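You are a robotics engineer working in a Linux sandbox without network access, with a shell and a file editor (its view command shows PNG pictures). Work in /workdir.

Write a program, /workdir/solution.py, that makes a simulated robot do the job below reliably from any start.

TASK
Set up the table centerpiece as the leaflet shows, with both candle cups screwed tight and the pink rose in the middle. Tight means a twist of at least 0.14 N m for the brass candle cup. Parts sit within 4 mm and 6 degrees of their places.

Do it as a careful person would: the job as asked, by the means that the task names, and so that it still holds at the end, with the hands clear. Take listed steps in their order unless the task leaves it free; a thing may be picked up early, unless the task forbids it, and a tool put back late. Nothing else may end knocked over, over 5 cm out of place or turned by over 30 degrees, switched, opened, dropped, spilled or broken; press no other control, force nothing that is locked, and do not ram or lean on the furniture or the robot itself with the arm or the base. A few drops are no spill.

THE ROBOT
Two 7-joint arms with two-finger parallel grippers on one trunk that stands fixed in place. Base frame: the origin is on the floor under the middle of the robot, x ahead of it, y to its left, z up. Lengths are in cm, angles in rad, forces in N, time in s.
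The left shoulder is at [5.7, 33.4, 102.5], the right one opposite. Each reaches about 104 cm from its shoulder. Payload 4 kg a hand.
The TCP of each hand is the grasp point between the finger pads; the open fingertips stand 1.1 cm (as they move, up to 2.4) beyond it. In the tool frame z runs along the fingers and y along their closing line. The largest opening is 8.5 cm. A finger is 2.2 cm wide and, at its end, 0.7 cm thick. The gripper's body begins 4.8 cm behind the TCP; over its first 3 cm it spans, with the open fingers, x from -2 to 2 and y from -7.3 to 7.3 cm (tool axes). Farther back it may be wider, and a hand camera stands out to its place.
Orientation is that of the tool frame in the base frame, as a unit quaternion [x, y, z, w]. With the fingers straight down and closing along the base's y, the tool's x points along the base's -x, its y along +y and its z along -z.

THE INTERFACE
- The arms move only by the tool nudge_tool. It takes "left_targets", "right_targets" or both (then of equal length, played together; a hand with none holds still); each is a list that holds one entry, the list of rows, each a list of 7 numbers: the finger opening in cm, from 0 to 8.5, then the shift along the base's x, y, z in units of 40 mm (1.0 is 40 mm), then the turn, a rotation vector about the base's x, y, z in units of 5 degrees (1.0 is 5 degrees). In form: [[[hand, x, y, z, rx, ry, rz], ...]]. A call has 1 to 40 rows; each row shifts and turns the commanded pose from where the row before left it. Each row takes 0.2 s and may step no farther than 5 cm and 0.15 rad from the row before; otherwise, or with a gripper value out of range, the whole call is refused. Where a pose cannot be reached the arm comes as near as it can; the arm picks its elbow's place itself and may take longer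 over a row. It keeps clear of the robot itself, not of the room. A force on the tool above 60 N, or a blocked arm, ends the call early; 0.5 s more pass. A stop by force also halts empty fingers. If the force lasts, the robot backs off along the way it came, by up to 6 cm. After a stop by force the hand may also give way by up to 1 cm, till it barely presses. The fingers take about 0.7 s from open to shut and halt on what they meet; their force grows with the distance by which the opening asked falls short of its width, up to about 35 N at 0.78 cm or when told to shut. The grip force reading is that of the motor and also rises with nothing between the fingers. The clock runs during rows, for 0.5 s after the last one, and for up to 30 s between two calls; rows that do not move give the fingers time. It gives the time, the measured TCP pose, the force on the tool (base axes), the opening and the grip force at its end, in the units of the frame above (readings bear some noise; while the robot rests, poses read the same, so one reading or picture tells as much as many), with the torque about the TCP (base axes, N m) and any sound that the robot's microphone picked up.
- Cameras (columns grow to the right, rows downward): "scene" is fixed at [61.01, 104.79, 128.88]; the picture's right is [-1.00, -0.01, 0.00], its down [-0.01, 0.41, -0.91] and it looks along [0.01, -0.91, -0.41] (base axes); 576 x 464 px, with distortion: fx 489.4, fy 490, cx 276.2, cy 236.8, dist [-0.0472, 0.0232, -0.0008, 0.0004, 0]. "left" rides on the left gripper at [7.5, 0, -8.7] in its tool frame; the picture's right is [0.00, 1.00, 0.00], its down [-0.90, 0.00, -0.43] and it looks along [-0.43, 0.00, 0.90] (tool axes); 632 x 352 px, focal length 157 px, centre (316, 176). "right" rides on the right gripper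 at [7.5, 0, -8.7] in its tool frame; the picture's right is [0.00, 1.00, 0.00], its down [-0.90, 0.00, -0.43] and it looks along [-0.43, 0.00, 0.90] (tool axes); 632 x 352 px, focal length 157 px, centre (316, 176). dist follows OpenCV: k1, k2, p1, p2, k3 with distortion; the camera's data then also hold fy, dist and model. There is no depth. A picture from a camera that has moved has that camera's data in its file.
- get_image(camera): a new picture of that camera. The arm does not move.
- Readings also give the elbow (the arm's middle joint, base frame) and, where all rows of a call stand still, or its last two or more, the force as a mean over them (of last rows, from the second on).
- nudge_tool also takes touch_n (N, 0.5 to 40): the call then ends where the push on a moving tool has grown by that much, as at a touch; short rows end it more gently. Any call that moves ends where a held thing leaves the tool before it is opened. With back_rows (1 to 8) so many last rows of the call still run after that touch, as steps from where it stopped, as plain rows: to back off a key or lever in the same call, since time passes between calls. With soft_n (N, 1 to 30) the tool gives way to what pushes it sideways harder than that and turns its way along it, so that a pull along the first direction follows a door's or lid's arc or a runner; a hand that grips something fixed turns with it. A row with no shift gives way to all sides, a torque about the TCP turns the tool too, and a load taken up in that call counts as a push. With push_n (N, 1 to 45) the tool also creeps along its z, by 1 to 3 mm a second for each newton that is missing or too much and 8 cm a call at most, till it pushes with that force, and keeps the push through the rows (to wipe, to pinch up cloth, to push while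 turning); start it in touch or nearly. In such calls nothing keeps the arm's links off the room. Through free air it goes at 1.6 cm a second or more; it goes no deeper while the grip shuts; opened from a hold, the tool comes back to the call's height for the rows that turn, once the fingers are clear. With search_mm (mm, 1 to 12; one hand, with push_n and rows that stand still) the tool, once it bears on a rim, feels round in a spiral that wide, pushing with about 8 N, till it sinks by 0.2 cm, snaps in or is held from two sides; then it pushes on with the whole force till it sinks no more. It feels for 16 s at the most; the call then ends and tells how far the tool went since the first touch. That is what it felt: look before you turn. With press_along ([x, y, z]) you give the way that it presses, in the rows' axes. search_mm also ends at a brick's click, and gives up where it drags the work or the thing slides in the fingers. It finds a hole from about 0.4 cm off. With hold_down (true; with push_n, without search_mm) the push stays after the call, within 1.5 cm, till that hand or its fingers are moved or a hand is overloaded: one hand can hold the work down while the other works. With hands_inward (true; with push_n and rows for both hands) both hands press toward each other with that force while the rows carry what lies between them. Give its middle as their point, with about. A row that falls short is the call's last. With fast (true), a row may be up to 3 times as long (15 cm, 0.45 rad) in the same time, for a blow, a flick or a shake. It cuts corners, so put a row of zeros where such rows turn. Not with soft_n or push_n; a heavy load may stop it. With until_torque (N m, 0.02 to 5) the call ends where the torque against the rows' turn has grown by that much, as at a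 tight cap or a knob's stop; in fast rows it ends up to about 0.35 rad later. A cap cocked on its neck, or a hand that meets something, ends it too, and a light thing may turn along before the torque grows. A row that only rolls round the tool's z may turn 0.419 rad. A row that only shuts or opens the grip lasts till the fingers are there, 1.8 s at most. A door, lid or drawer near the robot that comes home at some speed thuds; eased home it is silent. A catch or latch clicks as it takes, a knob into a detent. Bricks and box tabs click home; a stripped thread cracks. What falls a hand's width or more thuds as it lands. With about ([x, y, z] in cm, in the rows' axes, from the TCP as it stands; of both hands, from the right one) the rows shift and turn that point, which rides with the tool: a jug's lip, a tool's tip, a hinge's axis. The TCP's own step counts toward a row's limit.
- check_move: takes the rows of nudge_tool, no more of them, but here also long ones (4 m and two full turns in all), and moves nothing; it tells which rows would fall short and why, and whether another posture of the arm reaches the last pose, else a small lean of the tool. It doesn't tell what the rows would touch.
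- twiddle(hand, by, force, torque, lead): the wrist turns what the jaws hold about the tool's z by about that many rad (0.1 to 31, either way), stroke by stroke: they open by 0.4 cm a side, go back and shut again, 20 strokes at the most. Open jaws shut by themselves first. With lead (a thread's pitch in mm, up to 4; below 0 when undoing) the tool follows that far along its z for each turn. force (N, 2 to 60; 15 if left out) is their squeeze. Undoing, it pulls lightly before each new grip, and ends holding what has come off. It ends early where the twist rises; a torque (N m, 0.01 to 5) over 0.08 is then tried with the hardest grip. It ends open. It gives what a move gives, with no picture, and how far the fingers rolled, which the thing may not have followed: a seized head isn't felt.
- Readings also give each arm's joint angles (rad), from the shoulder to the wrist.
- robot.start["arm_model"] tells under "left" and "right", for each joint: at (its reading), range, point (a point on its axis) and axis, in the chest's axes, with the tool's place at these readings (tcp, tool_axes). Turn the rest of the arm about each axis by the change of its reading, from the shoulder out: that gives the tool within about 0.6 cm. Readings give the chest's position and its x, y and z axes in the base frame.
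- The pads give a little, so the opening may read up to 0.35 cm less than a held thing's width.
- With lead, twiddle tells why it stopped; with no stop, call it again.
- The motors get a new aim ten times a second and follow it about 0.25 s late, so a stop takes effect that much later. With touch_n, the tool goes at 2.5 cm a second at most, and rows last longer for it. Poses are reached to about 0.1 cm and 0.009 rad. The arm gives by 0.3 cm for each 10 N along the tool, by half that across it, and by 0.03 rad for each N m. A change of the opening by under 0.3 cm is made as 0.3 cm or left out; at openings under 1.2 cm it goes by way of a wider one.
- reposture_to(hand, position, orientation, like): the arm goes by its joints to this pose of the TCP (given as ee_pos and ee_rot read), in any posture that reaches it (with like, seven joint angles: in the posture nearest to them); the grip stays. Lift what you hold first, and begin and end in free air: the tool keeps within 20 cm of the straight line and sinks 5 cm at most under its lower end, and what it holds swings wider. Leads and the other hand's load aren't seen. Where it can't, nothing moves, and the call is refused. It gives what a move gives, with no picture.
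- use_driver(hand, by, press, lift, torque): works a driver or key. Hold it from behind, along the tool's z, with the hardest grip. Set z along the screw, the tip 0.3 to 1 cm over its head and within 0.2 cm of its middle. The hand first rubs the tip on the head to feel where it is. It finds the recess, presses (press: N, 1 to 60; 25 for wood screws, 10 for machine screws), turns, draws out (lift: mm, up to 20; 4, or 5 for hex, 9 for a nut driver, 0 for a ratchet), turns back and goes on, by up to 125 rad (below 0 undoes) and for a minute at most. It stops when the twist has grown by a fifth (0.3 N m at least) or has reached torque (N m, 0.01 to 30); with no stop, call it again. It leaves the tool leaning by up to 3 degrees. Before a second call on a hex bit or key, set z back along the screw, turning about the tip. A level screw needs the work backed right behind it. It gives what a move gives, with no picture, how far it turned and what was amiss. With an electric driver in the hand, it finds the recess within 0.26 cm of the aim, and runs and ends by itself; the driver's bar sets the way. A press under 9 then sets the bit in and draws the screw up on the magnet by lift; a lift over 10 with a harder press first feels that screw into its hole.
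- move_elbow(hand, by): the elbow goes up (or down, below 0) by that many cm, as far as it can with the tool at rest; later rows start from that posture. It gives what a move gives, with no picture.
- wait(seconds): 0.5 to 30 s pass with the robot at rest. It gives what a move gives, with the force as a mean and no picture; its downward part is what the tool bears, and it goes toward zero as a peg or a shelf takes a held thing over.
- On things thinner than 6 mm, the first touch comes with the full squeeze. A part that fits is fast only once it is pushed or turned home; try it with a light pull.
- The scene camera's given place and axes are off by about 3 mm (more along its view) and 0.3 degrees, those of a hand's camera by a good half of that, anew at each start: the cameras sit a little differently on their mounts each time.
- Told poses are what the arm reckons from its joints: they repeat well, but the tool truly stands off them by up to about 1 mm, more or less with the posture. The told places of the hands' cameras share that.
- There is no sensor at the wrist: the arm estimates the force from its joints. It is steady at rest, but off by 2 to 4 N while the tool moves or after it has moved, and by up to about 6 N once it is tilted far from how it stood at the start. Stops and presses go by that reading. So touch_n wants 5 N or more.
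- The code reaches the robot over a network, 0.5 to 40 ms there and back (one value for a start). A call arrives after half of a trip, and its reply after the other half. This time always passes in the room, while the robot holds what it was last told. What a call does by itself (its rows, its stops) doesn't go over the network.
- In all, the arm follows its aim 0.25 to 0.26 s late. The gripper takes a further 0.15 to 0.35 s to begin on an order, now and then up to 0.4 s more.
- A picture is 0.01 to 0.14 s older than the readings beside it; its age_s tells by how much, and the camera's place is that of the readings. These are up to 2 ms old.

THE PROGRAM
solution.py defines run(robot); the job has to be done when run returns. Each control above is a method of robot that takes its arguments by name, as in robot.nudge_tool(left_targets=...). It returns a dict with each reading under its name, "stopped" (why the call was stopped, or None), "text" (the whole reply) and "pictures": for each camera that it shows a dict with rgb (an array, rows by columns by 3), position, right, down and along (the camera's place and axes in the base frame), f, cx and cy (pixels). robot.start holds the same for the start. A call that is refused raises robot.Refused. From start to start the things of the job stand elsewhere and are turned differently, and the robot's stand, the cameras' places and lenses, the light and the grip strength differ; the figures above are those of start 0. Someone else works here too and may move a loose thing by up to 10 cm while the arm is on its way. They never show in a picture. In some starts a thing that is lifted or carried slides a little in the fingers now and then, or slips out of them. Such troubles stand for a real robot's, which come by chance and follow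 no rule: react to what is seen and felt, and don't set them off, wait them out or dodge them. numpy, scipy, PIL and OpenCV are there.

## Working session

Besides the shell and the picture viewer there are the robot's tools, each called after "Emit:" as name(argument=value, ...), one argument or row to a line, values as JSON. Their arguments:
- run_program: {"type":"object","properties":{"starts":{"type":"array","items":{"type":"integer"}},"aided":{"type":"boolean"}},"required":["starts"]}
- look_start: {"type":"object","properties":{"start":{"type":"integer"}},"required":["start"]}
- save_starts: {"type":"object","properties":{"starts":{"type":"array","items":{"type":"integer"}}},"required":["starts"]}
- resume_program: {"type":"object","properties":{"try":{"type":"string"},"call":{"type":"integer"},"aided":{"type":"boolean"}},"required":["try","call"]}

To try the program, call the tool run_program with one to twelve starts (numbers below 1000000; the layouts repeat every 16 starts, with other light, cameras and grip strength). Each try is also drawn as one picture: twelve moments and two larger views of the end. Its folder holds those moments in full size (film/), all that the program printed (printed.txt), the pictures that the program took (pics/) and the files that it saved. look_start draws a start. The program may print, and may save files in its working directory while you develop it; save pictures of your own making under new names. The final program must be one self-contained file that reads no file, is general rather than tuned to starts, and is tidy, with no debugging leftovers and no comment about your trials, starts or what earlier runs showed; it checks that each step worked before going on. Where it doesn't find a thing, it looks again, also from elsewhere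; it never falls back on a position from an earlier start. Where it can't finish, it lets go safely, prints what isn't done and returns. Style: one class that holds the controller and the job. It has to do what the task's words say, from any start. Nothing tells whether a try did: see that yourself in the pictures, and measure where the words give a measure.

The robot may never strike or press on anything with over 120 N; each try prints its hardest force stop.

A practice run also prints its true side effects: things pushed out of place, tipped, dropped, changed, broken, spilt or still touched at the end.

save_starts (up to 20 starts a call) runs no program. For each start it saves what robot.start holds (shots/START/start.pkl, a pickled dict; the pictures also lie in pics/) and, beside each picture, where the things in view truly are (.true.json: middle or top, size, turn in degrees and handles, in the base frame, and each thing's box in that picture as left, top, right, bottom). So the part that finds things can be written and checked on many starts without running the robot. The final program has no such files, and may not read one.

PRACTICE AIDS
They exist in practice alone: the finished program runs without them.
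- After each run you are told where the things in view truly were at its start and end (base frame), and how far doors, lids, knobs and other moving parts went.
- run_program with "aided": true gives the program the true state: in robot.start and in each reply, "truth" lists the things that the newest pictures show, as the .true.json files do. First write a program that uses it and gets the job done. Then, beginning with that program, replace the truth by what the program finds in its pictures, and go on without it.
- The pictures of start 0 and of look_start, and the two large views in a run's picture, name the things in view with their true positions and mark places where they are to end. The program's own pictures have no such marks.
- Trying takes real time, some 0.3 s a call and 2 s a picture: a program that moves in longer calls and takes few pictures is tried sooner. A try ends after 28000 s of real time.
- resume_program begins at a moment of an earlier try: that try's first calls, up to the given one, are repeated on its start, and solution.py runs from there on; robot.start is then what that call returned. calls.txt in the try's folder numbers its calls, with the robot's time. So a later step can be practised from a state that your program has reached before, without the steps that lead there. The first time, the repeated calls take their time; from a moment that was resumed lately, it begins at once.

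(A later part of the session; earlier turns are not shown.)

```bash
cd /workdir; sed -n 1,480p src/c_job.py
```

```text
# ---------------------------------------------------------------- ways to hold and to mount the parts

# For each kind, in the leaflet's order: its places along the base; the heights over the table of its foot when it
# first meets its seat, below which it counts as in, and when it is home; the opening that clears it; the openings
# read while it is held; how far off it has to look in the fingers for the pictures to be believed; and how far
# aside it is tried when it lands on the rim.
STEPS = {
    "cup": Record(places=STUDS, entry=4.5, sunk=4.25, home=BOARD, opening=4.8, widths=(1.8, 3.4), play=0.45, miss=0.35),
    "tube": Record(places=HOLES, entry=BOARD, sunk=2.6, home=1.2, opening=4, widths=(1.7, 2.5), play=0.3, miss=0.2),
    "candle": Record(places=STUDS, entry=7.3, sunk=6.4, home=5.1, opening=3.8, widths=(1.1, 2.4), play=0.18, miss=0.2),
    "rose": Record(places=HOLES, entry=10.0, sunk=6.5, home=1.8, opening=3, widths=(0.12, 0.9), play=0, miss=0.4),
}
HOLDS = {"cup": "candle", "tube": "rose"}
THREAD_TURNS, THREAD_DEPTH = 3.0, 0.4
TIGHT = 0.24
# How a rose is leant toward the rim of its tube before it is let go, and the most that it may lean there (degrees).
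SET_LEAN, MOST_LEAN = 2.6, 5.0
# The leans and bites with which the fingertips stay off the table when they take a lying tube or candle.
OFF_THE_TABLE = ((45, 0.1), (60, 0.35), (90, 0.7), (120, 0.35), (135, 0.1))


def grasps(kind):
    """Ways to hold a part: the tool's pose in the part's frame, a cost, and the arc of a screwing stroke.

    The pads meet the part's axis at a height, with the fingertips a bite beyond it and the tool at a lean to it.
    """
    if kind == "cup":
        strokes = ((0, 180, 0), (0, 90, 1), (15, 120, 0.5), (15, 60, 1.5), (28, 90, 1.2), (28, 60, 1.8),
                   (28, 30, 3.2), (40, 60, 2.5), (48, 30, 4), (62, 30, 7), (76, 30, 9))
        ways = [(1.6 + 0.9 * np.cos(np.radians(lean)) + 1.1 * np.sin(np.radians(lean)), lean, 0.9, cost, arc)
                for lean, arc, cost in strokes] + [(0.1, 180, 0.9, 3, 30), (-0.15, 165, 0.9, 3, 30)]
    elif kind == "tube":
        ways = [(6.8, 15, 1.2, 0, 0), (6.8, 30, 1.2, 0.3, 0), (6.8, 45, 1.2, 0.6, 0), (6.8, 62, 1.2, 0.6, 0),
                (7.0, 76, 1.2, 1, 0), (7.0, 76, 0.55, 3, 0), (7.3, 88, 0.75, 2, 0)]
        ways += [(height, lean, bite, 4, 0) for height in (2, 4.4, 6.8) for lean, bite in OFF_THE_TABLE]
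    elif kind == "candle":
        ways = [(11, 28, 1.2, 1, 0), (9.5, 45, 1.2, 0.3, 0), (8.5, 60, 1.2, 0, 0), (8.5, 74, 1.2, 0.2, 0),
                (10.5, 82, 0.9, 1.2, 0), (8, 87, 0.6, 2.5, 0)]
        ways += [(height, lean, bite - 0.1, 4, 0) for height in (4, 8.5) for lean, bite in OFF_THE_TABLE]
    else:
        ways = [(height, lean, bite, a + b + c, 0)
                for height, a in ((12, 0), (12.8, 0.8), (10.5, 0.8), (8.5, 4), (6.8, 6))
                for lean, b in ((72, 0.6), (84, 0), (94, 0.5), (102, 1.5)) for bite, c in ((0.9, 0), (0.5, 1.5))]
    tip = fingertip(np.mean(STEPS[kind].widths))
    return [Record(tool=shift(z=height) @ aim(0, np.radians(lean)) @ turn(Z, roll) @ shift(z=bite - tip),
                   cost=cost + (0.7 if roll else 0), arc=np.radians(arc))
            for height, lean, bite, cost, arc in ways for roll in ((0, np.pi) if lean else (0,))]


def part_balls(kind):
    """Balls that cover a part, in its own frame."""
    balls = []
    for radius, low, high in PARTS[kind].drums:
        if high - low < radius:
            balls += [(*point, 0.3) for point in ring(radius - 0.3, (low + high) / 2, 20)]
        else:
            inset = min(radius, (high - low) / 2)
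            count = int((high - low - 2 * inset) / max(radius, 0.6)) + 2
            balls += [(0, 0, z, radius) for z in np.linspace(low + inset, high - inset, count)]
    return np.array(balls)


def tool_gaps(poses, balls, solids):
    """The least gap to the solids or the table of balls that ride on each pose."""
    cover = carried(poses, balls)
    return np.minimum(clearance(cover, solids), (cover[..., Z] - cover[..., 3]).min(-1) - TABLE)


def look_pose(x, y, azimuth, lean, height=31.0):
    return shift(x, y, TABLE + height) @ aim(np.radians(azimuth), np.radians(lean))


REST = {"left": look_pose(42, 50, 5, 15, 33), "right": look_pose(42, -30, 15, 12, 33)}
SURVEY = {"right": ((46, -20, 17, 28), (60, -22, 10, 22), (58, -4, 20, 25), (44, -2, -25, 20), (42, -24, 30, 14)),
          "left": ((50, 38, 0, 28), (43, 20, -45, 18), (58, 26, -45, 28), (68, 8, -20, 22), (80, 22, -15, 28),
                   (88, 38, 0, 35), (78, 48, -20, 35), (64, 48, -45, 32))}
# The robot's own mast and shoulder plate, and the side of the room that the elbows keep out of.
KEEP_OUT = [block(shift(-5, 0, 100), (12, 12, 100)), block(shift(0, 0, 60), (17, 48, 16)),
            block(shift(50, -98, 100), (100, 50, 100))]
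MOUNT_SPREADS = {"left": np.repeat([0.2, 0.003], 3), "right": np.repeat([0.2, 0.003], 3),
                 "scene": np.array([0.3, 0.3, 0.6, 0.006, 0.006, 0.006])}
DRIFT, IN_FINGERS = np.repeat([0.1, 0.001], 3), np.array([0.5, 0.04, 0.5, 0.008, 0.15, 0.008])
AZIMUTHS = np.radians(np.arange(0, 360, 12))
MOST_SETBACKS, MOST_IN_A_ROW, MOST_RESETS = 24, 8, 7


class Centerpiece:
    """Finds the parts, plans and drives both arms, and mounts one part after the other.

    A step that goes wrong raises RuntimeError; the table is then looked over again and the work goes on.
    """

    def __init__(self, robot):
        self.robot, self.state = robot, robot.start
        self.opening = {hand: min(self.state[hand + "_width"], 8.5) for hand in HANDS}
        self.corrections, self.calibrated = {camera: np.eye(4) for camera in MOUNT_SPREADS}, False
        self.furnishings, self.loose, self.mounted = [], [], {}
        self.held, self.table = None, block(shift(70, 15, TABLE - 2.5), (60, 80, 2.5))
        self.surveys = self.streak = 0
        self.bad_leans = {spot: [] for spot in HOLES}
        self.random = np.random.default_rng(0)

    # ------------------------------------------------------------ readings and plain moves

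    def tcp(self, hand):
        return pose_of(self.state, hand)

    def joints(self, hand):
        return np.array(self.state[hand + "_joint angles"])

    def holds(self, hand):
        return self.held is not None and self.held.hand == hand

    def call(self, control, **arguments):
        """Runs one of the robot's controls and checks that a held part is still held."""
        self.state = getattr(self.robot, control)(**arguments)
        if self.held:
            hand, part = self.held.hand, self.held.part
            part.pose = self.tcp(hand) @ self.held.hold
            if self.state[hand + "_width"] < STEPS[part.kind].widths[0]:
                self.held = None
                raise RuntimeError(f"the {part.kind} slipped out of the fingers")

    def move(self, hand, keys, stride=3.0, sweep=0.11, **guards):
        """Goes through key poses in straight lines; with guards, tells whether the tool was held up on the way."""
        for stops in (list(keys), [keys[-1]]):
            path = through([self.tcp(hand)] + stops, stride, sweep)
            steps, vectors = difference(path[:-1], path[1:])
            rows = np.column_stack([np.full(len(steps), self.opening[hand]), steps / 4, np.degrees(vectors) / 5])
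            for batch in np.array_split(rows, (len(rows) + 39) // 40):
                self.call("nudge_tool", **{hand + "_targets": [batch.tolist()]}, **guards)
                if self.state["stopped"] and guards:
                    return True
                if self.state["stopped"]:
                    raise RuntimeError(f"the {hand} arm was stopped: {self.state['stopped']}")
            step, vector = difference(self.tcp(hand), keys[-1])
            if length(step) < 0.7 and length(vector) < 0.07:
                return False
            if "touch_n" in guards:
                return True
        raise RuntimeError(f"the {hand} arm fell short")

    def grip(self, hand, opening):
        self.opening[hand] = float(opening)
        self.call("nudge_tool", **{hand + "_targets": [[[float(opening), 0, 0, 0, 0, 0, 0]] * 2]})

    # ------------------------------------------------------------ what is where

    @property
    def base(self):
        return self.furnishings[0]

    def place_of(self, kind, spot):
        return self.base.pose @ shift(spot, 0, STEPS[kind].home)

    def standing(self):
        """All things but the one in a hand."""
        return self.furnishings + self.loose + list(self.mounted.values())

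    def occluders(self, seen_through=None):
        return [(thing, solid) for thing in self.standing() if thing is not seen_through for solid in solids_of(thing)]

    def obstacles(self, ignore=()):
        solids = [solid for thing, solid in self.occluders() if not any(thing is other for other in ignore)]
        return KEEP_OUT + (solids or [block(shift(70, 15, TABLE), (40, 60, 22))])

    def tool_balls(self, hand):
        """Balls that cover a hand as it is now, with what it holds."""
        balls = hand_balls(self.state[hand + "_width"])
        if self.holds(hand):
            balls = np.concatenate([balls, carried(self.held.hold, part_balls(self.held.part.kind))])
        return balls

    # ------------------------------------------------------------ planning

    @staticmethod
    def strain(hand, track, path, solids, margin=1.0):
        """How awkward joint tracks are; infinite where one falls short, nears a limit or closes in on a solid."""
        frames = forward(hand, track)
        links = link_balls(frames)
        rooms = joint_room(track)
        gaps = np.minimum(clearance(links, solids), (links[..., Z] - links[..., 3]).min(-1) - TABLE)
        room, gap, jump = rooms.min(-1), gaps.min(-1), np.abs(np.diff(track, axis=-2)).max((-1, -2))
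        sound = ((length(frames[7][..., :3, 3] - path[..., :3, 3]).max(-1) < 0.2) & (jump < 0.45)
                 & (room > np.minimum(0.13, rooms[..., 0] - 0.02))
                 & (gap > (margin if margin > 1 else np.minimum(margin, gaps[..., 0] - 0.3))))
        cost = (3 * ramp(room, 0.5, 0.13) + ramp(gap, 6, 1) + 2 * ramp(jump, 0.2, 0.45)
                + 0.25 * np.abs(track[..., [2, 4]]).max(-2).sum(-1))
        return np.where(sound, cost, np.inf)

    def routes(self, hand, keys, groups, opening, solids, costs=0.0, margin=0.25, keep=4):
        """The cheapest route of each group, out of candidates given as stacks of key poses."""
        keys = np.stack(np.broadcast_arrays(*keys))
        balls = hand_balls(opening)
        # Setbacks in a row shuffle the costs, so that other routes get their turn.
        costs = costs + 1.5 * max(self.streak - 1, 0) * self.random.random(groups.shape)
        reach = length(wrist_offset(hand, keys))
        chosen = np.flatnonzero((reach.max(0) < REACH) & (reach.min(0) > 28) & np.isfinite(costs))
        for key in keys:
            cover = carried(key[chosen], balls)
            clear = (cover[..., Z] - cover[..., 3]).min(-1) > TABLE - 3
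            clear[clear] = clearance(cover[clear], [self.table]) > 0.2
            clear[clear] = clearance(cover[clear], solids) > margin
            chosen = chosen[clear]
        if not len(chosen):
            return {}
        gap = clearance(carried(through(keys[:, chosen], 2.5, 0.25), balls), solids).min(-1)
        first = keys[0, chosen]
        overhead = clearance(carried(shift(z=np.arange(3, 16, 3))[:, None] @ first, balls), solids).min(0)
        facing = (unit(wrist_offset(hand, first)[:, :2]) * (first[:, :2, X] + first[:, :2, Z])).sum(-1)
        costs = (costs[chosen] + 4 * ramp(gap, margin + 1.5, margin) ** 2 + 4 * ramp(overhead, 2.5, 1)
                 + 0.4 * (1 - facing) + ramp(reach.max(0)[chosen], REACH - 3, REACH))
        order = [i for i in np.argsort(costs) if gap[i] > margin]
        order = [i for group in np.unique(groups) for i in [i for i in order if groups[chosen[i]] == group][:keep]]
        if not order:
            return {}
        chosen, costs = chosen[order], costs[order]
        paths = through(keys[:, chosen], 2.5, 0.12)
        postures = np.stack([inverse(hand, paths[:, 0], swivel, flip)
                             for swivel in (-0.5, 0, 0.5, 1.0) for flip in (1, -1)], 1)
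        which, how = np.nonzero(joint_room(postures) > 0.2)
        if not len(which):
            return {}
        tracks = follow(hand, postures[which, how], paths[which])
        totals = costs[which] + self.strain(hand, tracks, paths[which], solids, margin=1.5)
        best = {}
        for k in np.argsort(totals):
            i = chosen[which[k]]
            if np.isfinite(totals[k]) and groups[i] not in best:
                best[groups[i]] = Record(hand=hand, index=i, cost=totals[k], keys=keys[:, i], path=paths[which[k]],
                                         track=tracks[k], opening=opening)
        return best

    @staticmethod
    def hovering(hand, pose):
        """A route of a single pose, with the elbow on top."""
        return Record(hand=hand, path=pose[None], track=follow(hand, inverse(hand, pose, 0.0, 1), pose[None]))

    def around(self, hand, ignore=()):
        """The obstacles for one arm while the other rests."""
        other = OTHER[hand]
        return self.obstacles(ignore) + arm_solids(other, self.hovering(other, REST[other]).track[0])

    def pick_routes(self, hand, part, ways, ignore=()):
        """For each way to hold a part, the best route: look, look closer, grasp, lift."""
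        others = [solid for thing in self.loose + self.furnishings[3:] for solid in solids_of(thing)
                  if not any(thing is other for other in (part, *ignore))]
        rise = shift(z=np.arange(0.4, 9, 0.4)) @ part.pose
        if clearance(carried(rise, part_balls(part.kind)), others).min() < -0.3:
            return {}
        turns = turn(Z, AZIMUTHS)
        grasp = (part.pose @ turns @ np.array([way.tool for way in ways])[:, None]).reshape(-1, 4, 4)
        near = grasp @ shift(z=-6)
        groups = np.repeat(np.arange(len(ways)), len(turns))
        opening = STEPS[part.kind].opening
        crowded = clearance(carried(grasp, hand_balls(opening)), solids_of(part)) < 0.15
        return self.routes(hand, [shift(z=7) @ near, near, grasp, shift(z=9) @ grasp], groups, opening,
                           self.around(hand, (part, *ignore)), np.where(crowded, np.inf, 0))

    def set_routes(self, hand, kind, ways, target, spot, ignore=()):
        """For each way to hold a part, the best route to a place: above, home, (stroke,) back, up."""
        step = STEPS[kind]
        rise = 4.0 if spot is None else step.entry - step.home + 2.5
        others = [solid for thing in self.loose for solid in solids_of(thing)
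                  if not any(thing is other for other in ignore)]
        if clearance(carried(shift(z=np.arange(0, rise + 4)) @ target, part_balls(kind)), others).min() < 0.4:
            return {}
        turns = turn(Z, AZIMUTHS)
        tools = np.array([way.tool for way in ways])[:, None]
        home = (target @ turns @ tools).reshape(-1, 4, 4)
        above = shift(z=rise + 4) @ home
        if spot is not None:
            home = shift(z=np.repeat([self.short_of_home(kind, way.tool) for way in ways], len(turns))) @ home
        keys = [above, home]
        if kind == "cup" and spot is not None:
            arcs = np.array([way.arc for way in ways])[:, None]
            keys += [(target @ turn(Z, AZIMUTHS - share * arcs) @ tools).reshape(-1, 4, 4)
                     for share in (0.5, 1, 0.5, 0)]
        back = home @ shift(z=-6)
        routes = self.routes(hand, keys + [back, shift(z=5) @ back], np.repeat(np.arange(len(ways)), len(turns)),
                             step.opening, self.around(hand, ignore))
        for group, route in routes.items():
            route.spot, route.target, route.arc = spot, target, ways[group].arc
        return routes

    @staticmethod
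    def short_of_home(kind, tool):
        """How far a rose that is held low on its stem has to slide by itself, as the fingers stay over the tube."""
        pads = place(tool, np.array([[0, 0, 1.5]]))[0, Z]
        return max(10.2 - pads, 0) if kind == "rose" else 0.0

    def open_spots(self, part):
        spots = [spot for spot in STEPS[part.kind].places if (part.kind, spot) not in self.mounted]
        return [spot for spot in spots if part.kind != "rose" or part.pink == (spot == 0)]

    def plans(self, parts, targets, ignore=()):
        """The best grasp and routes for each part, hand and target; a target is a pose and its spot on the base."""
        kind, found = parts[0].kind, []
        ways = grasps(kind)
        for hand in HANDS:
            picks = [self.pick_routes(hand, part, ways, ignore) for part in parts]
            usable = sorted({group for routes in picks for group in routes})
            for target, spot in targets if usable else ():
                leaving = parts if len(parts) == 1 else []
                sets = self.set_routes(hand, kind, [ways[i] for i in usable], target, spot, (*ignore, *leaving))
                for part, routes in zip(parts, picks):
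                    options = [(routes[i].cost + sets[k].cost + ways[i].cost, i, k) for k, i in enumerate(usable)
                               if i in routes and k in sets and (spot is None or spot in self.open_spots(part))]
                    if options:
                        cost, i, k = min(options)
                        found.append(Record(part=part, cost=cost, way=ways[i], pick=routes[i], set=sets[k]))
        return sorted(found, key=lambda plan: plan.cost)

    def free_places(self, part, tip, height):
        """Poses in which a part could wait on a bare patch of the table, the roomiest first."""
        spots = self.base.pose @ shift(*grid(np.arange(-24, 46, 3), np.arange(-18, 19, 2), [0]).T)
        rest = turn(Y, np.radians(tip))
        rest = shift(-rest[X, Z] * np.mean(PARTS[part.kind].shows), 0, height) @ rest
        rest = turn(Z, AZIMUTHS if tip else [0]) @ rest
        poses, middles = (spots[:, None] @ rest).reshape(-1, 4, 4), np.repeat(spots[:, :2, 3], len(rest), 0)
        balls = carried(poses, part_balls(part.kind)[::-3])
        room = np.minimum(clearance(balls, self.obstacles([part])), 7)
        overhang = (np.abs(local(self.table.pose, balls[..., :3])) - self.table.half)[..., :2].max((-1, -2))
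        remote = length(balls[..., :2].mean(-2) - [55, 10]) / 15
        costs = np.where((room > 1.8) & (overhang < -3), remote - room, np.inf)
        found = []
        while len(found) < 10 and np.isfinite(costs.min()):
            k = costs.argmin()
            found.append((poses[k], None))
            costs[(length(middles - middles[k]) < 7) & (poses[:, :3, Z] @ poses[k, :3, Z] > 0.7)] = np.inf
        return found

    def choose(self, kind):
        """The next part to carry and how: to the base, or else out of the way or into better reach."""
        parts = [part for part in self.loose if part.kind == kind and self.open_spots(part)]
        if not parts:
            raise RuntimeError(f"no {kind} is in sight")
        spots = sorted({spot for part in parts for spot in self.open_spots(part)})
        targets = [(self.place_of(kind, spot), spot) for spot in spots]
        plans = self.plans(parts, targets)
        if plans:
            # The part whose best plan is the most awkward goes first, while there is the most room.
            best = [next(plan for plan in plans if plan.part is part) for part in parts
                    if any(plan.part is part for plan in plans)]
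            part = max(best, key=lambda plan: plan.cost).part
            return min((plan for plan in plans if plan.part is part),
                       key=lambda plan: plan.cost - 0.05 * plan.set.target[X, 3])
        ends = np.array([part.pose[:3, 3] for part in parts] + [target[:3, 3] for target, _ in targets])

        def remoteness(thing):
            return min(distance(solid, ends).min() for solid in solids_of(thing))

        def helps(plan):
            """Whether a part can go to the base once the thing is where the plan takes it."""
            before, plan.part.pose = plan.part.pose, plan.set.target
            found = self.plans(parts, targets)
            plan.part.pose = before
            return bool(found)

        others = sorted((thing for thing in self.loose if thing.kind != kind), key=remoteness)[:3]
        blockers = [other for other in others if self.plans(parts, targets, [other])]
        if not blockers and self.plans(parts, targets, others):
            blockers = others
        detours = []
        for thing in blockers + parts:
            for rest in RESTS[thing.kind]:
                for plan in self.plans([thing], self.free_places(thing, *rest))[:8]:
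                    if helps(plan):
                        return plan
                    detours.append((plan.part.pose[Z, Z] - plan.set.target[Z, Z] + self.random.random() / 3, plan))
        if not detours:
            raise RuntimeError(f"no {kind} can be brought to its place")
        return min(detours, key=lambda pair: pair[0])[1]

    # ------------------------------------------------------------ travelling

    @staticmethod
    def passable(path, balls, solids, margin):
        """Whether the tool keeps a margin along a path, or at least gains room from both of its ends on."""
        gaps = tool_gaps(path, balls, solids)
        run = np.concatenate([[0], np.cumsum(length(np.diff(path[:, :3, 3], axis=0)))])
        needed = np.minimum(gaps[0] + 0.1 * (run - 4).clip(0), gaps[-1] + 0.1 * (run[-1] - run - 4).clip(0)) - 0.2
        return (gaps > np.minimum(needed, margin)).all()

    def straight_way(self, route, solids):
        """Key poses that lead up, across and down to a route and leave the arm in a good posture for it, or None."""
        hand, goal = route.hand, route.path[0]
        here, onward = self.tcp(hand), np.concatenate([route.path[:1], route.path])
        planned = self.strain(hand, np.concatenate([route.track[:1], route.track]), onward, solids)
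        for level in max(here[Z, 3], goal[Z, 3]) + np.array([0, 4, 8, 13, 19, 26]):
            keys = [raised(hand, here, level), raised(hand, goal, level), goal]
            path = through([here] + keys)
            if self.passable(path, self.tool_balls(hand), solids, 2.5):
                track = follow(hand, self.joints(hand), path)
                if (np.isfinite(self.strain(hand, track, path, solids))
                        and self.strain(hand, follow(hand, track[-1], onward), onward, solids) < planned + 0.6):
                    return keys
        return None

    def ladder(self, hand, joints, solids):
        """The postures well clear of everything that lifting the tool straight up leads to, each with the rise."""
        pose, balls, found = forward(hand, joints)[7], self.tool_balls(hand), []
        for rise in (0, 5, 10, 16, 24):
            path = through([pose, raised(hand, pose, pose[Z, 3] + rise)])
            track = follow(hand, joints, path)
            if (tool_gaps(path[-1], balls, solids) > 4 and self.passable(path, balls, solids, 2.5)
                    and np.isfinite(self.strain(hand, track, path, solids))):
                found.append((rise, track[-1]))
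        return found

    def swinging_way(self, route, solids):
        """Postures to swing through, from one above the hand to one above the start of a route, or None."""
        hand = route.hand
        pairs = sorted(itertools.product(self.ladder(hand, self.joints(hand), solids),
                                         self.ladder(hand, route.track[0], solids)),
                       key=lambda pair: pair[0][0] + pair[1][0])
        if not pairs:
            return None
        for spread in (0, 0.2, 0.4, 0.6, 0.9):
            chosen = np.arange(40 if spread else len(pairs)) % len(pairs)
            starts, ends = (np.array([pairs[i][side][1] for i in chosen]) for side in (0, 1))
            middles = (starts + ends) / 2 + self.random.normal(0, spread, starts.shape)
            tracks = np.hstack([np.linspace(starts, middles, 25, axis=1), np.linspace(middles, ends, 25, axis=1)])
            paths = forward(hand, tracks)[7]
            gaps = tool_gaps(paths, self.tool_balls(hand), solids).min(-1)
            costs = self.strain(hand, tracks, paths, solids) + 0.05 * chosen + 3 * ramp(gaps, 9, 3.5)
            best = np.where(gaps > 3.5, costs, np.inf).argmin()
            if gaps[best] > 3.5 and np.isfinite(costs[best]):
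                return [starts[best]] + [middles[best]] * bool(spread) + [ends[best]]
        return None

    def swing(self, hand, start, end):
        """Turns the joints evenly from one posture to another, in pieces small enough for the controller."""
        span, pose = np.abs(end - start).max(), forward(hand, end)[7]
        if span < 0.7:
            try:
                self.call("reposture_to", hand=hand, position=pose[:3, 3].tolist(), like=end.tolist(),
                          orientation=Rotation.from_matrix(pose[:3, :3]).as_quat().tolist())
                if self.state["stopped"]:
                    raise RuntimeError(f"the {hand} arm was stopped: {self.state['stopped']}")
                return
            except self.robot.Refused:
                if span < 0.1:
                    raise
        self.swing(hand, start, (start + end) / 2)
        self.swing(hand, (start + end) / 2, end)

    def go(self, route):
        """Brings a hand to the start of a route if there is a clear way; tells whether there was one."""
        hand = route.hand
        solids = self.obstacles() + arm_solids(OTHER[hand], self.joints(OTHER[hand]))
        keys = self.straight_way(route, solids)
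        if not keys:
            postures = self.swinging_way(route, solids)
            if not postures:
                return False
            self.move(hand, [forward(hand, postures[0])[7]])
            for start, end in zip(postures, postures[1:]):
                self.swing(hand, start, end)
        self.move(hand, keys or [route.path[0]])
        return True

    def travel(self, route):
        """Brings a hand to the start of a route, if need be by way of an easy posture high over the table."""
        easy = self.hovering(route.hand, look_pose(50, 24 * SIDE[route.hand], 0, 25, 42))
        if not (self.go(route) or (self.go(easy) and self.go(route))):
            raise RuntimeError(f"the {route.hand} arm has no clear way")

    def rest(self, hand):
        """Takes a hand out of the way, and first the other one if that bars it."""
        route = self.hovering(hand, shift(z=6 * self.holds(hand)) @ REST[hand])
        if length(self.tcp(hand)[:3, 3] - route.path[0, :3, 3]) > 1 and not self.go(route):
            self.go(self.hovering(OTHER[hand], shift(z=6 * self.holds(OTHER[hand])) @ REST[OTHER[hand]]))
            self.travel(route)

    # ------------------------------------------------------------ looking

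    def view(self, camera):
```

```bash
cd /workdir; sed -n 480,949p src/c_job.py
```

```text
    def view(self, camera):
        picture = self.robot.get_image(camera=camera)["pictures"][camera]
        balls = [arm_balls(hand, self.joints(hand), hand_balls(self.state[hand + "_width"])) for hand in HANDS]
        return make_view(camera, picture, np.concatenate(balls), self.corrections[camera])

    def tour(self):
        """Pictures of the whole table from both hands; each later tour stands a little elsewhere and lower."""
        views = []
        aside = (0, 0) if not self.surveys else 4 * np.array([np.cos(2.4 * self.surveys), np.sin(2.4 * self.surveys)])
        for hand in ("right", "left"):
            self.rest(OTHER[hand])
            for x, y, azimuth, lean in SURVEY[hand]:
                heights = np.array([25, 28, 31, 36, 42] if self.surveys else [31, 31])
                poses = np.array([look_pose(x + aside[0], y + aside[1], azimuth, lean, height) for height in heights])
                solids = self.around(hand)
                gaps = clearance(carried(poses, self.tool_balls(hand)), solids)
                routes = self.routes(hand, [poses, poses], np.zeros(len(poses), int), 8.5, solids,
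                                     np.where(gaps > 3, heights / 10, np.inf))
                if routes:
                    self.travel(routes[0])
                    self.call("wait", seconds=0.5)
                    views.append(self.view(hand))
        self.rest("left")
        self.surveys += 1
        return views + [self.view("scene")]

    @staticmethod
    def slack(thing, spread=1.0):
        """How far a thing at rest may be off: boards and upright parts only slide, others may also tilt."""
        if thing.kind not in PARTS:
            return thing.pose, np.array([spread, spread, 0.02, 1e-4, 1e-4, spread / 15])
        middle, head = middle_of(thing), thing.pose @ shift(z=ROSE_HEAD)
        if abs(thing.pose[Z, Z]) < 0.995:
            if thing.kind == "rose" and head[Z, 3] < TABLE + HEAD_RADIUS + 0.2:
                return shift(*head[:3, 3]), spread * np.array([1, 1, 0.005, 0.1, 0.1, 0.1])
            return middle, spread * np.array([1, 1, 1, 0.1, 0.1, 1e-4])
        tilt = 0.02 if thing.kind == "rose" else 0.003
        return middle, np.array([spread, spread, 0.03, tilt, tilt, 1e-4])

    def stand(self, part):
        """Gives an upright part, or the head of a lying rose, the height of what it rests on."""
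        head = (part.pose @ shift(z=ROSE_HEAD))[:3, 3]
        if part.pose[Z, Z] > 0.995:
            step, ground = STEPS[part.kind], np.append(part.pose[:2, 3], TABLE + 1)
            sunk = [distance(solids_of(board)[0], ground) < 0 for board in self.furnishings[:3]]
            seated = any(length(local(self.base.pose, ground)[:2] - [spot, 0]) < 1.3 for spot in step.places)
            in_rack = {"rose": 0.6, "cup": BOARD}.get(part.kind, 1.2)
            part.pose[Z, 3] = TABLE + (step.home if seated else BOARD if sunk[0] else in_rack * any(sunk))
        elif part.pose[Z, Z] < -0.995:
            part.pose[Z, 3] = TABLE + PARTS[part.kind].drums[-1][2]
        elif part.kind == "rose" and head[Z] < TABLE + HEAD_RADIUS + 1.3:
            head[Z] = TABLE + HEAD_RADIUS
            part.pose = along(head, head - middle_of(part)[:3, 3]) @ shift(z=-ROSE_HEAD)

    def find_boards(self, views):
        """Finds the furnishings; of a board's known place and a new one, that which fits the edges better wins."""
        found = find_furnishings(views)
        if self.furnishings:
            if found[0].pose[:3, X] @ self.base.pose[:3, X] < 0:
                found[0].pose = found[0].pose @ turn(Z, np.pi)
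            boards, others = self.furnishings[:3] + found[:3], [p for p in self.occluders() if p[0].kind not in BOARDS]
            for board in boards:
                refine([board], views, others, [self.slack(board, 2)], (6, 4, 3, 2))
            boards.sort(key=lambda board: -board.support)
            racks = [board for board in boards if board.kind == "rack"]
            second = next(rack for rack in racks if length(rack.pose[:3, 3] - racks[0].pose[:3, 3]) > 14)
            found = [next(board for board in boards if board.kind == "base"), racks[0], second,
                     max(found[3], self.furnishings[3], key=lambda leaflet: min(leaflet.score, 0.4))]
        if min(thing.score for thing in found) < 0.25:
            raise RuntimeError("the base, a rack or the leaflet is not in sight")
        self.furnishings = found

    def survey(self):
        """Looks the table over and finds all things anew; tells whether every part is accounted for."""
        views = self.tour()
        self.find_boards(views)
        self.loose, boards = [], self.furnishings[:3]
        spreads = {camera: spread / (3 if self.calibrated else 1) for camera, spread in MOUNT_SPREADS.items()}
        refine(boards, views, [pair for pair in self.occluders() if pair[0].kind not in PARTS],
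               [self.slack(board, 2) for board in boards], (6, 4, 3, 2, 2), spreads)
        self.table = find_table(views, [solids_of(board)[0] for board in boards])
        for (kind, spot), part in self.mounted.items():
            part.pose = self.place_of(kind, spot)
        for kind, spot in reversed(list(self.mounted)):
            if (HOLDS.get(kind), spot) not in self.mounted and not self.sits(kind, spot, views):
                del self.mounted[kind, spot]
        for kind, step in STEPS.items():
            wanted = len(step.places) - sum(thing.kind == kind for thing in self.standing())
            wanted -= self.held is not None and self.held.part.kind == kind
            self.loose += self.find(kind, wanted, views) if wanted else []
        corrections = refine(boards + self.loose, views, self.occluders(),
                             [self.slack(thing) for thing in boards + self.loose], (3, 2, 2), spreads)
        if not self.calibrated:
            self.corrections, self.calibrated = corrections, True
        count = len(self.loose) + len(self.mounted) + (self.held is not None)
        return count == sum(len(step.places) for step in STEPS.values())

    def find(self, kind, wanted, views):
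        """Up to a number of loose parts of one kind that the pictures bear out."""
        solids = [solid for thing, solid in self.occluders() if thing.kind not in PARTS or thing.kind == kind]
        solids.append(block(shift(z=-0.6) @ self.table.pose, self.table.half))
        found = []
        for part in find_parts(views, kind, wanted + 1, solids):
            self.stand(part)
            refine([part], views, self.occluders(), [self.slack(part)], (4, 3, 2, 2))
            if len(found) < wanted:
                self.orient(part, views)
            twin = any(distance(solids_of(other)[0], middle_of(part)[:3, 3]) < 0.7 for other in found)
            if part.score > 0.3 and part.support > 0.35 and part.score + part.support > 0.9 and not twin:
                part.pink = kind == "rose" and seen_share(views, "pink", head_points(part.pose)) > 0.25
                found.append(part)
        return sorted(found, key=lambda part: -part.score)[:wanted]

    def orient(self, part, views):
        """Settles which way round a fallen part lies."""
        middle = middle_of(part)
        if part.kind == "cup" and part.support < 0.7:
            tips = grid(AZIMUTHS[::2], np.radians([48, 114, 180]), [0])
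            starts = middle @ turn(Z, tips[:, 0]) @ turn(Y, tips[:, 1]) @ np.linalg.inv(middle) @ part.pose
            slack = (middle, np.array([1, 1, 1, 0.1, 0.1, 0.1]))
            refine_from(part, [part.pose, *starts], views, self.occluders(), slack)
        elif part.kind == "rose" and part.support < 0.6:
            other = Record(kind="rose", pose=middle @ turn(Y, np.pi) @ np.linalg.inv(middle) @ part.pose)
            self.stand(other)
            refine([other], views, self.occluders(), [self.slack(other)], (4, 3, 2, 2))
            if other.matched > part.matched and other.support > part.support:
                part.pose, part.support = other.pose, other.support
        elif part.kind in ("tube", "candle") and part.pose[Z, Z] < 0.9:
            reverse = part.pose @ shift(z=PARTS[part.kind].drums[0][2]) @ turn(Y, np.pi)
            if part.kind == "candle":
                slides = shift(z=np.arange(-3, 3.1, 1.5))
                refine_from(part, [*part.pose @ slides, *reverse @ slides], views, self.occluders(), self.slack(part))
            elif end_shade(views, reverse) > end_shade(views, part.pose):
                part.pose = reverse

    def sits(self, kind, spot, views):
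        """Whether the pictures show a mounted part in its seat; a rose that leans too far counts as loose again."""
        part, home = self.mounted[kind, spot], self.place_of(kind, spot)
        views, solids = [copy(view) for view in views], self.occluders(self.mounted.get(("tube", spot)))
        rim, spreads = shift(z=STEPS[kind].entry - STEPS[kind].home), np.array([0.5, 0.5, 0.2, 0.1, 0.1, 1e-4])
        leans = spin(ring(0.075, 0, 6)) if kind == "rose" else np.eye(4)[None]
        refine_from(part, home @ leans, views, solids, (home @ rim, spreads))
        refine([part, copy(self.base)], views, solids, [(part.pose @ rim, spreads), self.slack(self.base, 0.1)],
               (2, 2, 2), dict.fromkeys(MOUNT_SPREADS, DRIFT))
        offset = np.linalg.inv(home @ rim) @ part.pose @ rim
        lean = np.degrees(np.arccos(min(offset[Z, Z], 1)))
        seated = part.support > 0.25 and length(offset[:3, 3]) < 1.0 and lean < 10
        if seated and kind == "rose" and lean > MOST_LEAN and len(self.bad_leans[spot]) < MOST_RESETS:
            self.bad_leans[spot].append(unit(part.pose[:3, Z] * [1, 1, 0]))
            self.loose.append(self.mounted.pop((kind, spot)))
        else:
            part.pose = home
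        return seated

    def sight(self, part, hand):
        """Corrects where a loose part lies on the table, from a hand's close picture and the scene's."""
        before = part.pose
        slack = (shift(*middle_of(part)[:3, 3]), np.array([0.3, 0.3, 0.03, 0.002, 0.002, 0.03]))
        refine([part], [self.view(hand), self.view("scene")], self.occluders(), [slack], (6, 4, 3, 2))
        if part.support < 0.35:
            part.pose = before
            raise RuntimeError(f"the {part.kind} is no longer where it was")

    def watch(self, route):
        """Sends the free hand to where its camera sees a held part and its place from the side; tells if it did."""
        hand = OTHER[route.hand]
        kind = self.held.part.kind
        target = route.target[:3, 3] + [0, 0, STEPS[kind].entry - STEPS[kind].home + 4]
        options = grid(AZIMUTHS, np.radians([45, 60, 75]), (15, 21, 28, 38))
        poses = shift(*target) @ aim(options[:, 0], options[:, 1]) @ shift(z=-options[:, 2])
        lenses = place(poses, np.array([[7.5, 0, -8.7]]))
        sight = target + (lenses - target) * np.linspace(0.1, 0.9, 24)[:, None]
        tool = carried(shift(z=-4) @ route.path[0], hand_balls(self.state[route.hand + "_width"]))
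        hidden = (length(sight[:, :, None] - tool[:, :3]) < tool[:, 3] + 0.5).any((1, 2))
        for thing, solid in self.occluders():
            hidden |= distance(solid, sight).min(-1) < 0.3
        sideways = np.abs(unit(lenses[:, 0] - target) @ route.path[0, :3, Y])
        solids = self.obstacles() + [solid for joints in route.track[::5] for solid in arm_solids(route.hand, joints)]
        found = self.routes(hand, [poses, poses], np.arange(len(poses)) // 12, self.opening[hand], solids,
                            options[:, 2] / 10 + 3 * (1 - sideways) + 4 * hidden, margin=5)
        return any(self.go(post) for post in sorted(found.values(), key=lambda post: post.cost))

    def gauge(self, cameras, with_base=False):
        """Measures how the held part sits in the fingers; tells whether its foot is not where it was thought to be."""
        hand, part = self.held.hand, self.held.part
        views = [self.view(camera) for camera in cameras]
        spreads = {camera: DRIFT for camera in cameras if camera != hand}
        pads, assumed = self.tcp(hand) @ shift(z=1.3), part.pose
        slack = (pads, IN_FINGERS)
        slacks = [slack, self.slack(self.base, 0.1 if with_base else 0.005)]
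        refine([part, self.base], views, self.occluders(), slacks, (8, 6, 4, 3, 2, 2), spreads)
        if self.base.support < 0.3:
            raise RuntimeError("the base is no longer where it was")

        def retry(starts):
            held = np.linalg.inv(starts)[:, Z] @ pads[:, 3] < PARTS[part.kind].drums[0][2] + 0.3
            refine_from(part, [part.pose, *starts[held]], views, self.occluders(), slack)

        if part.support < 0.5:
            slides = grid((-1.5, 0), (-0.8, 0, 0.8), np.radians(np.arange(-21, 22, 7)))
            moves = pads @ shift(z=slides[:, 1]) @ turn(Y, slides[:, 2]) @ np.linalg.inv(pads)
            retry(moves @ assumed @ shift(z=slides[:, 0]))
        # A slide along the part shows only at its ends, so that several are tried.
        retry(part.pose @ shift(z=np.arange(-4, 0, 0.8)))
        ends = place(np.linalg.inv(assumed) @ part.pose, grid([0], [0], (0, PARTS[part.kind].drums[-1][2])))
        # The fingers' own centring is truer than the pictures, but for a slide along the part or a clear tilt.
        if length(ends[:, :2]).max() < STEPS[part.kind].play:
            part.pose = assumed @ shift(z=ends[0, Z])
        self.held.hold = np.linalg.inv(self.tcp(hand)) @ part.pose
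        return length(part.pose[:2, 3] - assumed[:2, 3]) > 0.2 or abs(ends[0, Z]) > 0.4

    def tube_offset(self, spot, cameras):
        """Measures a held rose and the tube round it in the same pictures; gives how far aside to set its foot."""
        hand, rose = self.held.hand, self.held.part
        home, views = self.place_of("tube", spot), [self.view(camera) for camera in cameras]
        tube = Record(kind="tube", pose=home)
        slacks = [(self.tcp(hand) @ shift(z=1.3), IN_FINGERS / 4), (home, np.array([0.3, 0.3, 0.05, 2e-3, 2e-3, 1e-4]))]
        refine([rose, tube], views, self.occluders(self.mounted["tube", spot]), slacks, (3, 2, 2),
               {camera: DRIFT for camera in cameras if camera != hand})
        self.held.hold = np.linalg.inv(self.tcp(hand)) @ rose.pose
        # Where a rose leant too far the last time, its foot stood too far the other way.
        return (tube.pose[:3, 3] - home[:3, 3]) * [1, 1, 0] + 0.1 * sum(self.bad_leans[spot][-1:])

    # ------------------------------------------------------------ the steps of the job

    def prepare(self, route):
        """Brings an empty hand to the start of a route, opened as that needs, with the other one out of the way."""
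        self.rest(OTHER[route.hand])
        if abs(self.opening[route.hand] - route.opening) > 0.1:
            self.grip(route.hand, route.opening)
        self.travel(route)

    def pick(self, plan):
        route, part = plan.pick, plan.part
        hand, step = route.hand, STEPS[part.kind]
        self.prepare(route)
        tool = np.linalg.inv(part.pose) @ route.keys[2]
        self.sight(part, hand)
        self.move(hand, [part.pose @ tool @ shift(z=-6)], stride=2)
        self.sight(part, hand)
        grasp = part.pose @ tool
        self.move(hand, [grasp @ shift(z=-4.5)], stride=1)
        if self.move(hand, [grasp], stride=0.5, touch_n=9) and length(self.tcp(hand)[:3, 3] - grasp[:3, 3]) > 0.3:
            self.move(hand, [grasp @ shift(z=-6)], stride=1.5)
            raise RuntimeError(f"the fingers met something on their way to the {part.kind}")
        self.grip(hand, 0)
        if not step.widths[0] < self.state[hand + "_width"] < step.widths[1]:
            self.grip(hand, step.opening)
            self.move(hand, [grasp @ shift(z=-6)], stride=1.5)
            raise RuntimeError(f"the fingers did not close on the {part.kind}")
        self.loose = [other for other in self.loose if other is not part]
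        # The jaws have centred the part between them.
        hold = np.linalg.inv(self.tcp(hand)) @ part.pose
        axis = hold[:3, Z] * [1, 0, 1]
        hold[:3, :3] = spin(np.cross(hold[:3, Z], unit(axis)))[:3, :3] @ hold[:3, :3]
        hold[:3, 3] = (np.linalg.inv(self.tcp(hand)) @ grasp @ np.linalg.inv(tool))[:3, 3] * [1, 0, 1]
        self.held = Record(hand=hand, part=part, hold=hold, failures=0, aside=plan.set.spot is None)
        self.move(hand, [shift(z=4) @ self.tcp(hand)], stride=0.8)
        self.move(hand, [shift(z=9) @ grasp], stride=1.5)

    def route_for_held(self, wish=None):
        """The best route for the held part as it sits now: to the base, or else to a bare patch of the table."""
        hand, part = self.held.hand, self.held.part
        tool = np.linalg.inv(self.held.hold)
        arcs = (180, 120, 90, 60, 30) if part.kind == "cup" else (0,)
        ways = [Record(tool=tool, arc=np.radians(arc), cost=120 / max(arc, 1)) for arc in arcs]
        spots = [] if self.held.aside or self.held.failures > 1 else self.open_spots(part)
        wished = [] if wish is None else [(wish.target if wish.spot is None else self.place_of(part.kind, wish.spot),
                                           wish.spot)]
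        patches = (self.free_places(part, *rest) for rest in RESTS[part.kind])
        for targets in itertools.chain([wished, [(self.place_of(part.kind, spot), spot) for spot in spots]], patches):
            found = [(route.cost + ways[group].cost, route) for target, spot in targets
                     for group, route in self.set_routes(hand, part.kind, ways, target, spot).items()]
            if found:
                return min(found, key=lambda pair: pair[0])[1]
        raise RuntimeError(f"there is no place within reach for the held {part.kind}")

    def tool_over(self, target, like):
        """The tool pose, close to another, that puts the held part in a target pose whatever its own turn."""
        pose = like @ self.held.hold
        tilt = np.cross(pose[:3, Z], target[:3, Z])
        pose = spin(unit(tilt) * np.arctan2(length(tilt), pose[:3, Z] @ target[:3, Z])) @ pose
        pose[:3, 3] = target[:3, 3]
        return pose @ np.linalg.inv(self.held.hold)

    def let_go(self, hand, part):
        self.held = None
        self.grip(hand, STEPS[part.kind].opening)
        back = self.tcp(hand) @ shift(z=-6)
        self.move(hand, [back], stride=1.2)
        self.move(hand, [shift(z=5) @ back])

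    def put_aside(self, route):
        hand, part = self.held.hand, self.held.part
        self.travel(route)
        self.move(hand, [self.tool_over(shift(z=2) @ route.target, route.keys[1])], stride=1, touch_n=8)
        self.move(hand, [self.tool_over(shift(z=-0.05) @ route.target, route.keys[1])], stride=0.2, touch_n=5)
        self.let_go(hand, part)
        self.loose.append(part)

    def insert(self, route, cameras):
        """Lowers the held part into its seat, trying round about where it lands on the rim."""
        hand, part = self.held.hand, self.held.part
        kind, step = part.kind, STEPS[part.kind]
        ahead = unit(route.keys[1][:3, Z] * [1, 1, 0])

        def over(height, aside=(0, 0, 0), lean=0.0):
            seat = shift(*aside) @ self.base.pose @ shift(route.spot, 0, height)
            return self.tool_over(along(seat[:3, 3], np.tan(np.radians(lean)) * ahead + [0, 0, 1]), route.keys[1])

        self.gauge(cameras, with_base=True)
        self.move(hand, [over(step.entry + 3)], stride=1, touch_n=9)
        for aside in [np.zeros(3), np.zeros(3), *ring(step.miss, 0, 6)[[0, 3, 1, 4, 2, 5]]]:
            for _ in range(3):
                self.move(hand, [over(step.entry + 1.2, aside)], stride=0.6, touch_n=9)
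                if not self.gauge(cameras):
                    break
            if kind == "cup":
                # The drop onto the thread is too small to be seen, so the stud's top is felt first, beside the bore.
                beside = 0.75 * unit(route.keys[1][:3, Y] * [1, 1, 0])
                self.move(hand, [over(step.entry + 0.7, beside), over(step.entry - 1, beside)], stride=0.15, touch_n=9)
                error = part.pose[Z, 3] - self.base.pose[Z, 3] - step.entry
                self.held.hold = np.linalg.inv(self.tcp(hand)) @ shift(z=-error) @ part.pose
                self.move(hand, [over(step.entry + 0.5, beside)], stride=0.4)
            self.move(hand, [over(step.entry + 0.5, aside)], stride=0.4, touch_n=9)
            if kind != "rose":
                self.move(hand, [over(step.home - 0.6, aside)], stride=0.15, touch_n=9 if kind == "cup" else 7)
            else:
                depth = step.home + self.short_of_home(kind, np.linalg.inv(self.held.hold))
                if not self.move(hand, [over(step.entry - 1, aside), over(depth + 1.5)], stride=0.3, touch_n=6):
                    # A rose that topples onto the rim kicks its foot aside, so it is leant toward the rim beforehand.
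                    foot = self.tube_offset(route.spot, cameras) + 0.05 * ahead
                    self.move(hand, [over(depth + 0.7, foot, SET_LEAN)], stride=0.2, touch_n=6)
                    self.move(hand, [over(depth + 0.1, foot, SET_LEAN)], stride=0.1, touch_n=6)
            height = part.pose[Z, 3] - self.base.pose[Z, 3]
            if height < step.sunk:
                return
            self.move(hand, [shift(z=step.entry + 2 - height) @ self.tcp(hand)], stride=0.5)
        self.held.failures += 1
        self.move(hand, [over(step.entry + 6)], stride=1)
        raise RuntimeError(f"the {kind} does not go into its place")

    def mount(self, route):
        hand, part = self.held.hand, self.held.part
        self.travel(route)
        cameras = [hand, "scene"] + ([OTHER[hand]] if self.watch(route) else [])
        self.insert(route, cameras)
        self.held, self.mounted[part.kind, route.spot] = None, part
        part.turns, part.done = 0.0, part.kind != "cup"
        try:
            if not part.done:
                self.screw(hand, part, route.arc)
        finally:
            self.let_go(hand, part)
        if not self.sits(part.kind, route.spot, [self.view(camera) for camera in cameras]):
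            raise RuntimeError(f"the {part.kind} was not seen in its place")

    def screw(self, hand, cup, arc):
        """Turns a cup down its stud stroke by stroke, till a tight twist no longer turns it, time after time."""
        start, axis, first, miss = self.tcp(hand), cup.pose[:3, 3], cup.turns, np.zeros(3)

        def angle():
            change = self.tcp(hand)[:3, :3] @ start[:3, :3].T
            return arc / 2 + wrap(np.arctan2(change[X, Y], change[X, X]) - arc / 2)

        def stroke(end, **guards):
            begin = angle()
            angles = np.linspace(begin, end, int(abs(end - begin) / 0.105) + 2)[1:]
            turns = cup.turns + (angles - begin).clip(0) / (2 * np.pi)
            drop = THREAD_DEPTH * (ramp(turns, 0, THREAD_TURNS) - ramp(first, 0, THREAD_TURNS))
            poses = shift(*axis) @ shift(z=-drop) @ turn(Z, -angles) @ shift(*-axis) @ start
            # The joints lag one way on a stroke and the other way back, so only half of the last miss is made good.
            stopped = self.move(hand, shift(*miss / 2) @ poses, sweep=0.14, **guards)
            miss[:] = 0 if stopped else (self.tcp(hand) - poses[-1])[:3, 3]
            cup.turns += max(angle() - begin, 0) / (2 * np.pi)
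            return stopped

        stalls = 0
        for _ in range(int(4 * np.pi * THREAD_TURNS / arc) + 50):
            before = angle()
            seating = cup.turns + (arc - before) / (2 * np.pi) > THREAD_TURNS - 0.1
            # The friction of the joints also sets off a stop now and then, but only once the hand has turned.
            stalled = stroke(arc, until_torque=TIGHT if seating else 0.6) and angle() < before + 0.05
            stalls = stalls + 1 if stalled else 0
            room = angle() < arc - 0.15
            # A cup at the thread's end may also slip in the fingers, at a twist that is tight all the same.
            if cup.turns > THREAD_TURNS + 1.5 or (room and stalls >= (3 if cup.turns > THREAD_TURNS - 0.1 else 6)):
                # The hand springs back after a stop, so the last twist is a plain one.
                stroke(min(angle() + 0.15, arc))
                cup.done = True
                return
            if not room:
                self.grip(hand, STEPS["cup"].opening - 0.6)
                stroke(0)
                self.grip(hand, 0)
        raise RuntimeError("the cup does not turn down its stud")

    def tighten(self, spot):
        """Takes a new hold of a cup that sits on its stud, and goes on screwing it down."""
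        cup, ways = self.mounted["cup", spot], grasps("cup")
        found = [(route.cost + ways[group].cost, route) for hand in HANDS
                 for group, route in self.set_routes(hand, "cup", ways, cup.pose, spot, [cup]).items()]
        if not found:
            raise RuntimeError("the cup on its stud is out of reach")
        route = min(found, key=lambda pair: pair[0])[1]
        self.prepare(route)
        self.move(route.hand, [route.keys[1]], stride=0.5, touch_n=9)
        try:
            self.grip(route.hand, 0)
            self.screw(route.hand, cup, route.arc)
        finally:
            self.let_go(route.hand, cup)

    def missing(self):
        """The places that are not done yet, in the leaflet's order."""
        done = [key for key, part in self.mounted.items() if part.done]
        return [(kind, spot) for kind, step in STEPS.items() for spot in step.places if (kind, spot) not in done]

    def advance(self):
        """Moves one part; tells whether that has gone to its place on the base."""
        wish = None
        if not self.held:
            kind, spot = self.missing()[0]
            if (kind, spot) in self.mounted:
                self.tighten(spot)
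                return True
            plan = self.choose(kind)
            self.pick(plan)
            wish = plan.set
        self.rest(OTHER[self.held.hand])
        route = self.route_for_held(wish)
        (self.put_aside if route.spot is None else self.mount)(route)
        return route.spot is not None

    def give_up(self):
        """Sets down what a hand still holds on a bare patch of the table, and draws both hands back."""
        for _ in range(3):
            with suppress(RuntimeError, self.robot.Refused):
                if self.held:
                    self.held.aside = True
                    self.put_aside(self.route_for_held())
        for hand in HANDS:
            with suppress(RuntimeError, self.robot.Refused):
                self.rest(hand)
        left = ", ".join(f"the {kind} at {spot:+.1f} cm" for kind, spot in self.missing())
        print(f"Not done, counted from the middle of the base: {left or 'the last check'}.")
        if self.held:
            print(f"The {self.held.hand} hand still holds a {self.held.part.kind}, for want of a safe place for it.")

    def work(self):
        """Mounts part after part, and looks the table over at first, after each detour or setback, and at the end."""
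        setbacks, known = 0, False
        while setbacks < MOST_SETBACKS and self.streak < MOST_IN_A_ROW:
            try:
                if not known and not self.survey():
                    self.survey()
                if not self.missing():
                    print("The centerpiece is set up.")
                    return
                if self.advance():
                    known, self.streak = bool(self.missing()), 0
                    continue
            except (RuntimeError, self.robot.Refused) as trouble:
                print(f"Setback: {trouble}.")
            setbacks, known, self.streak = setbacks + 1, False, self.streak + 1
        self.give_up()


def run(robot):
    Centerpiece(robot).work()
```

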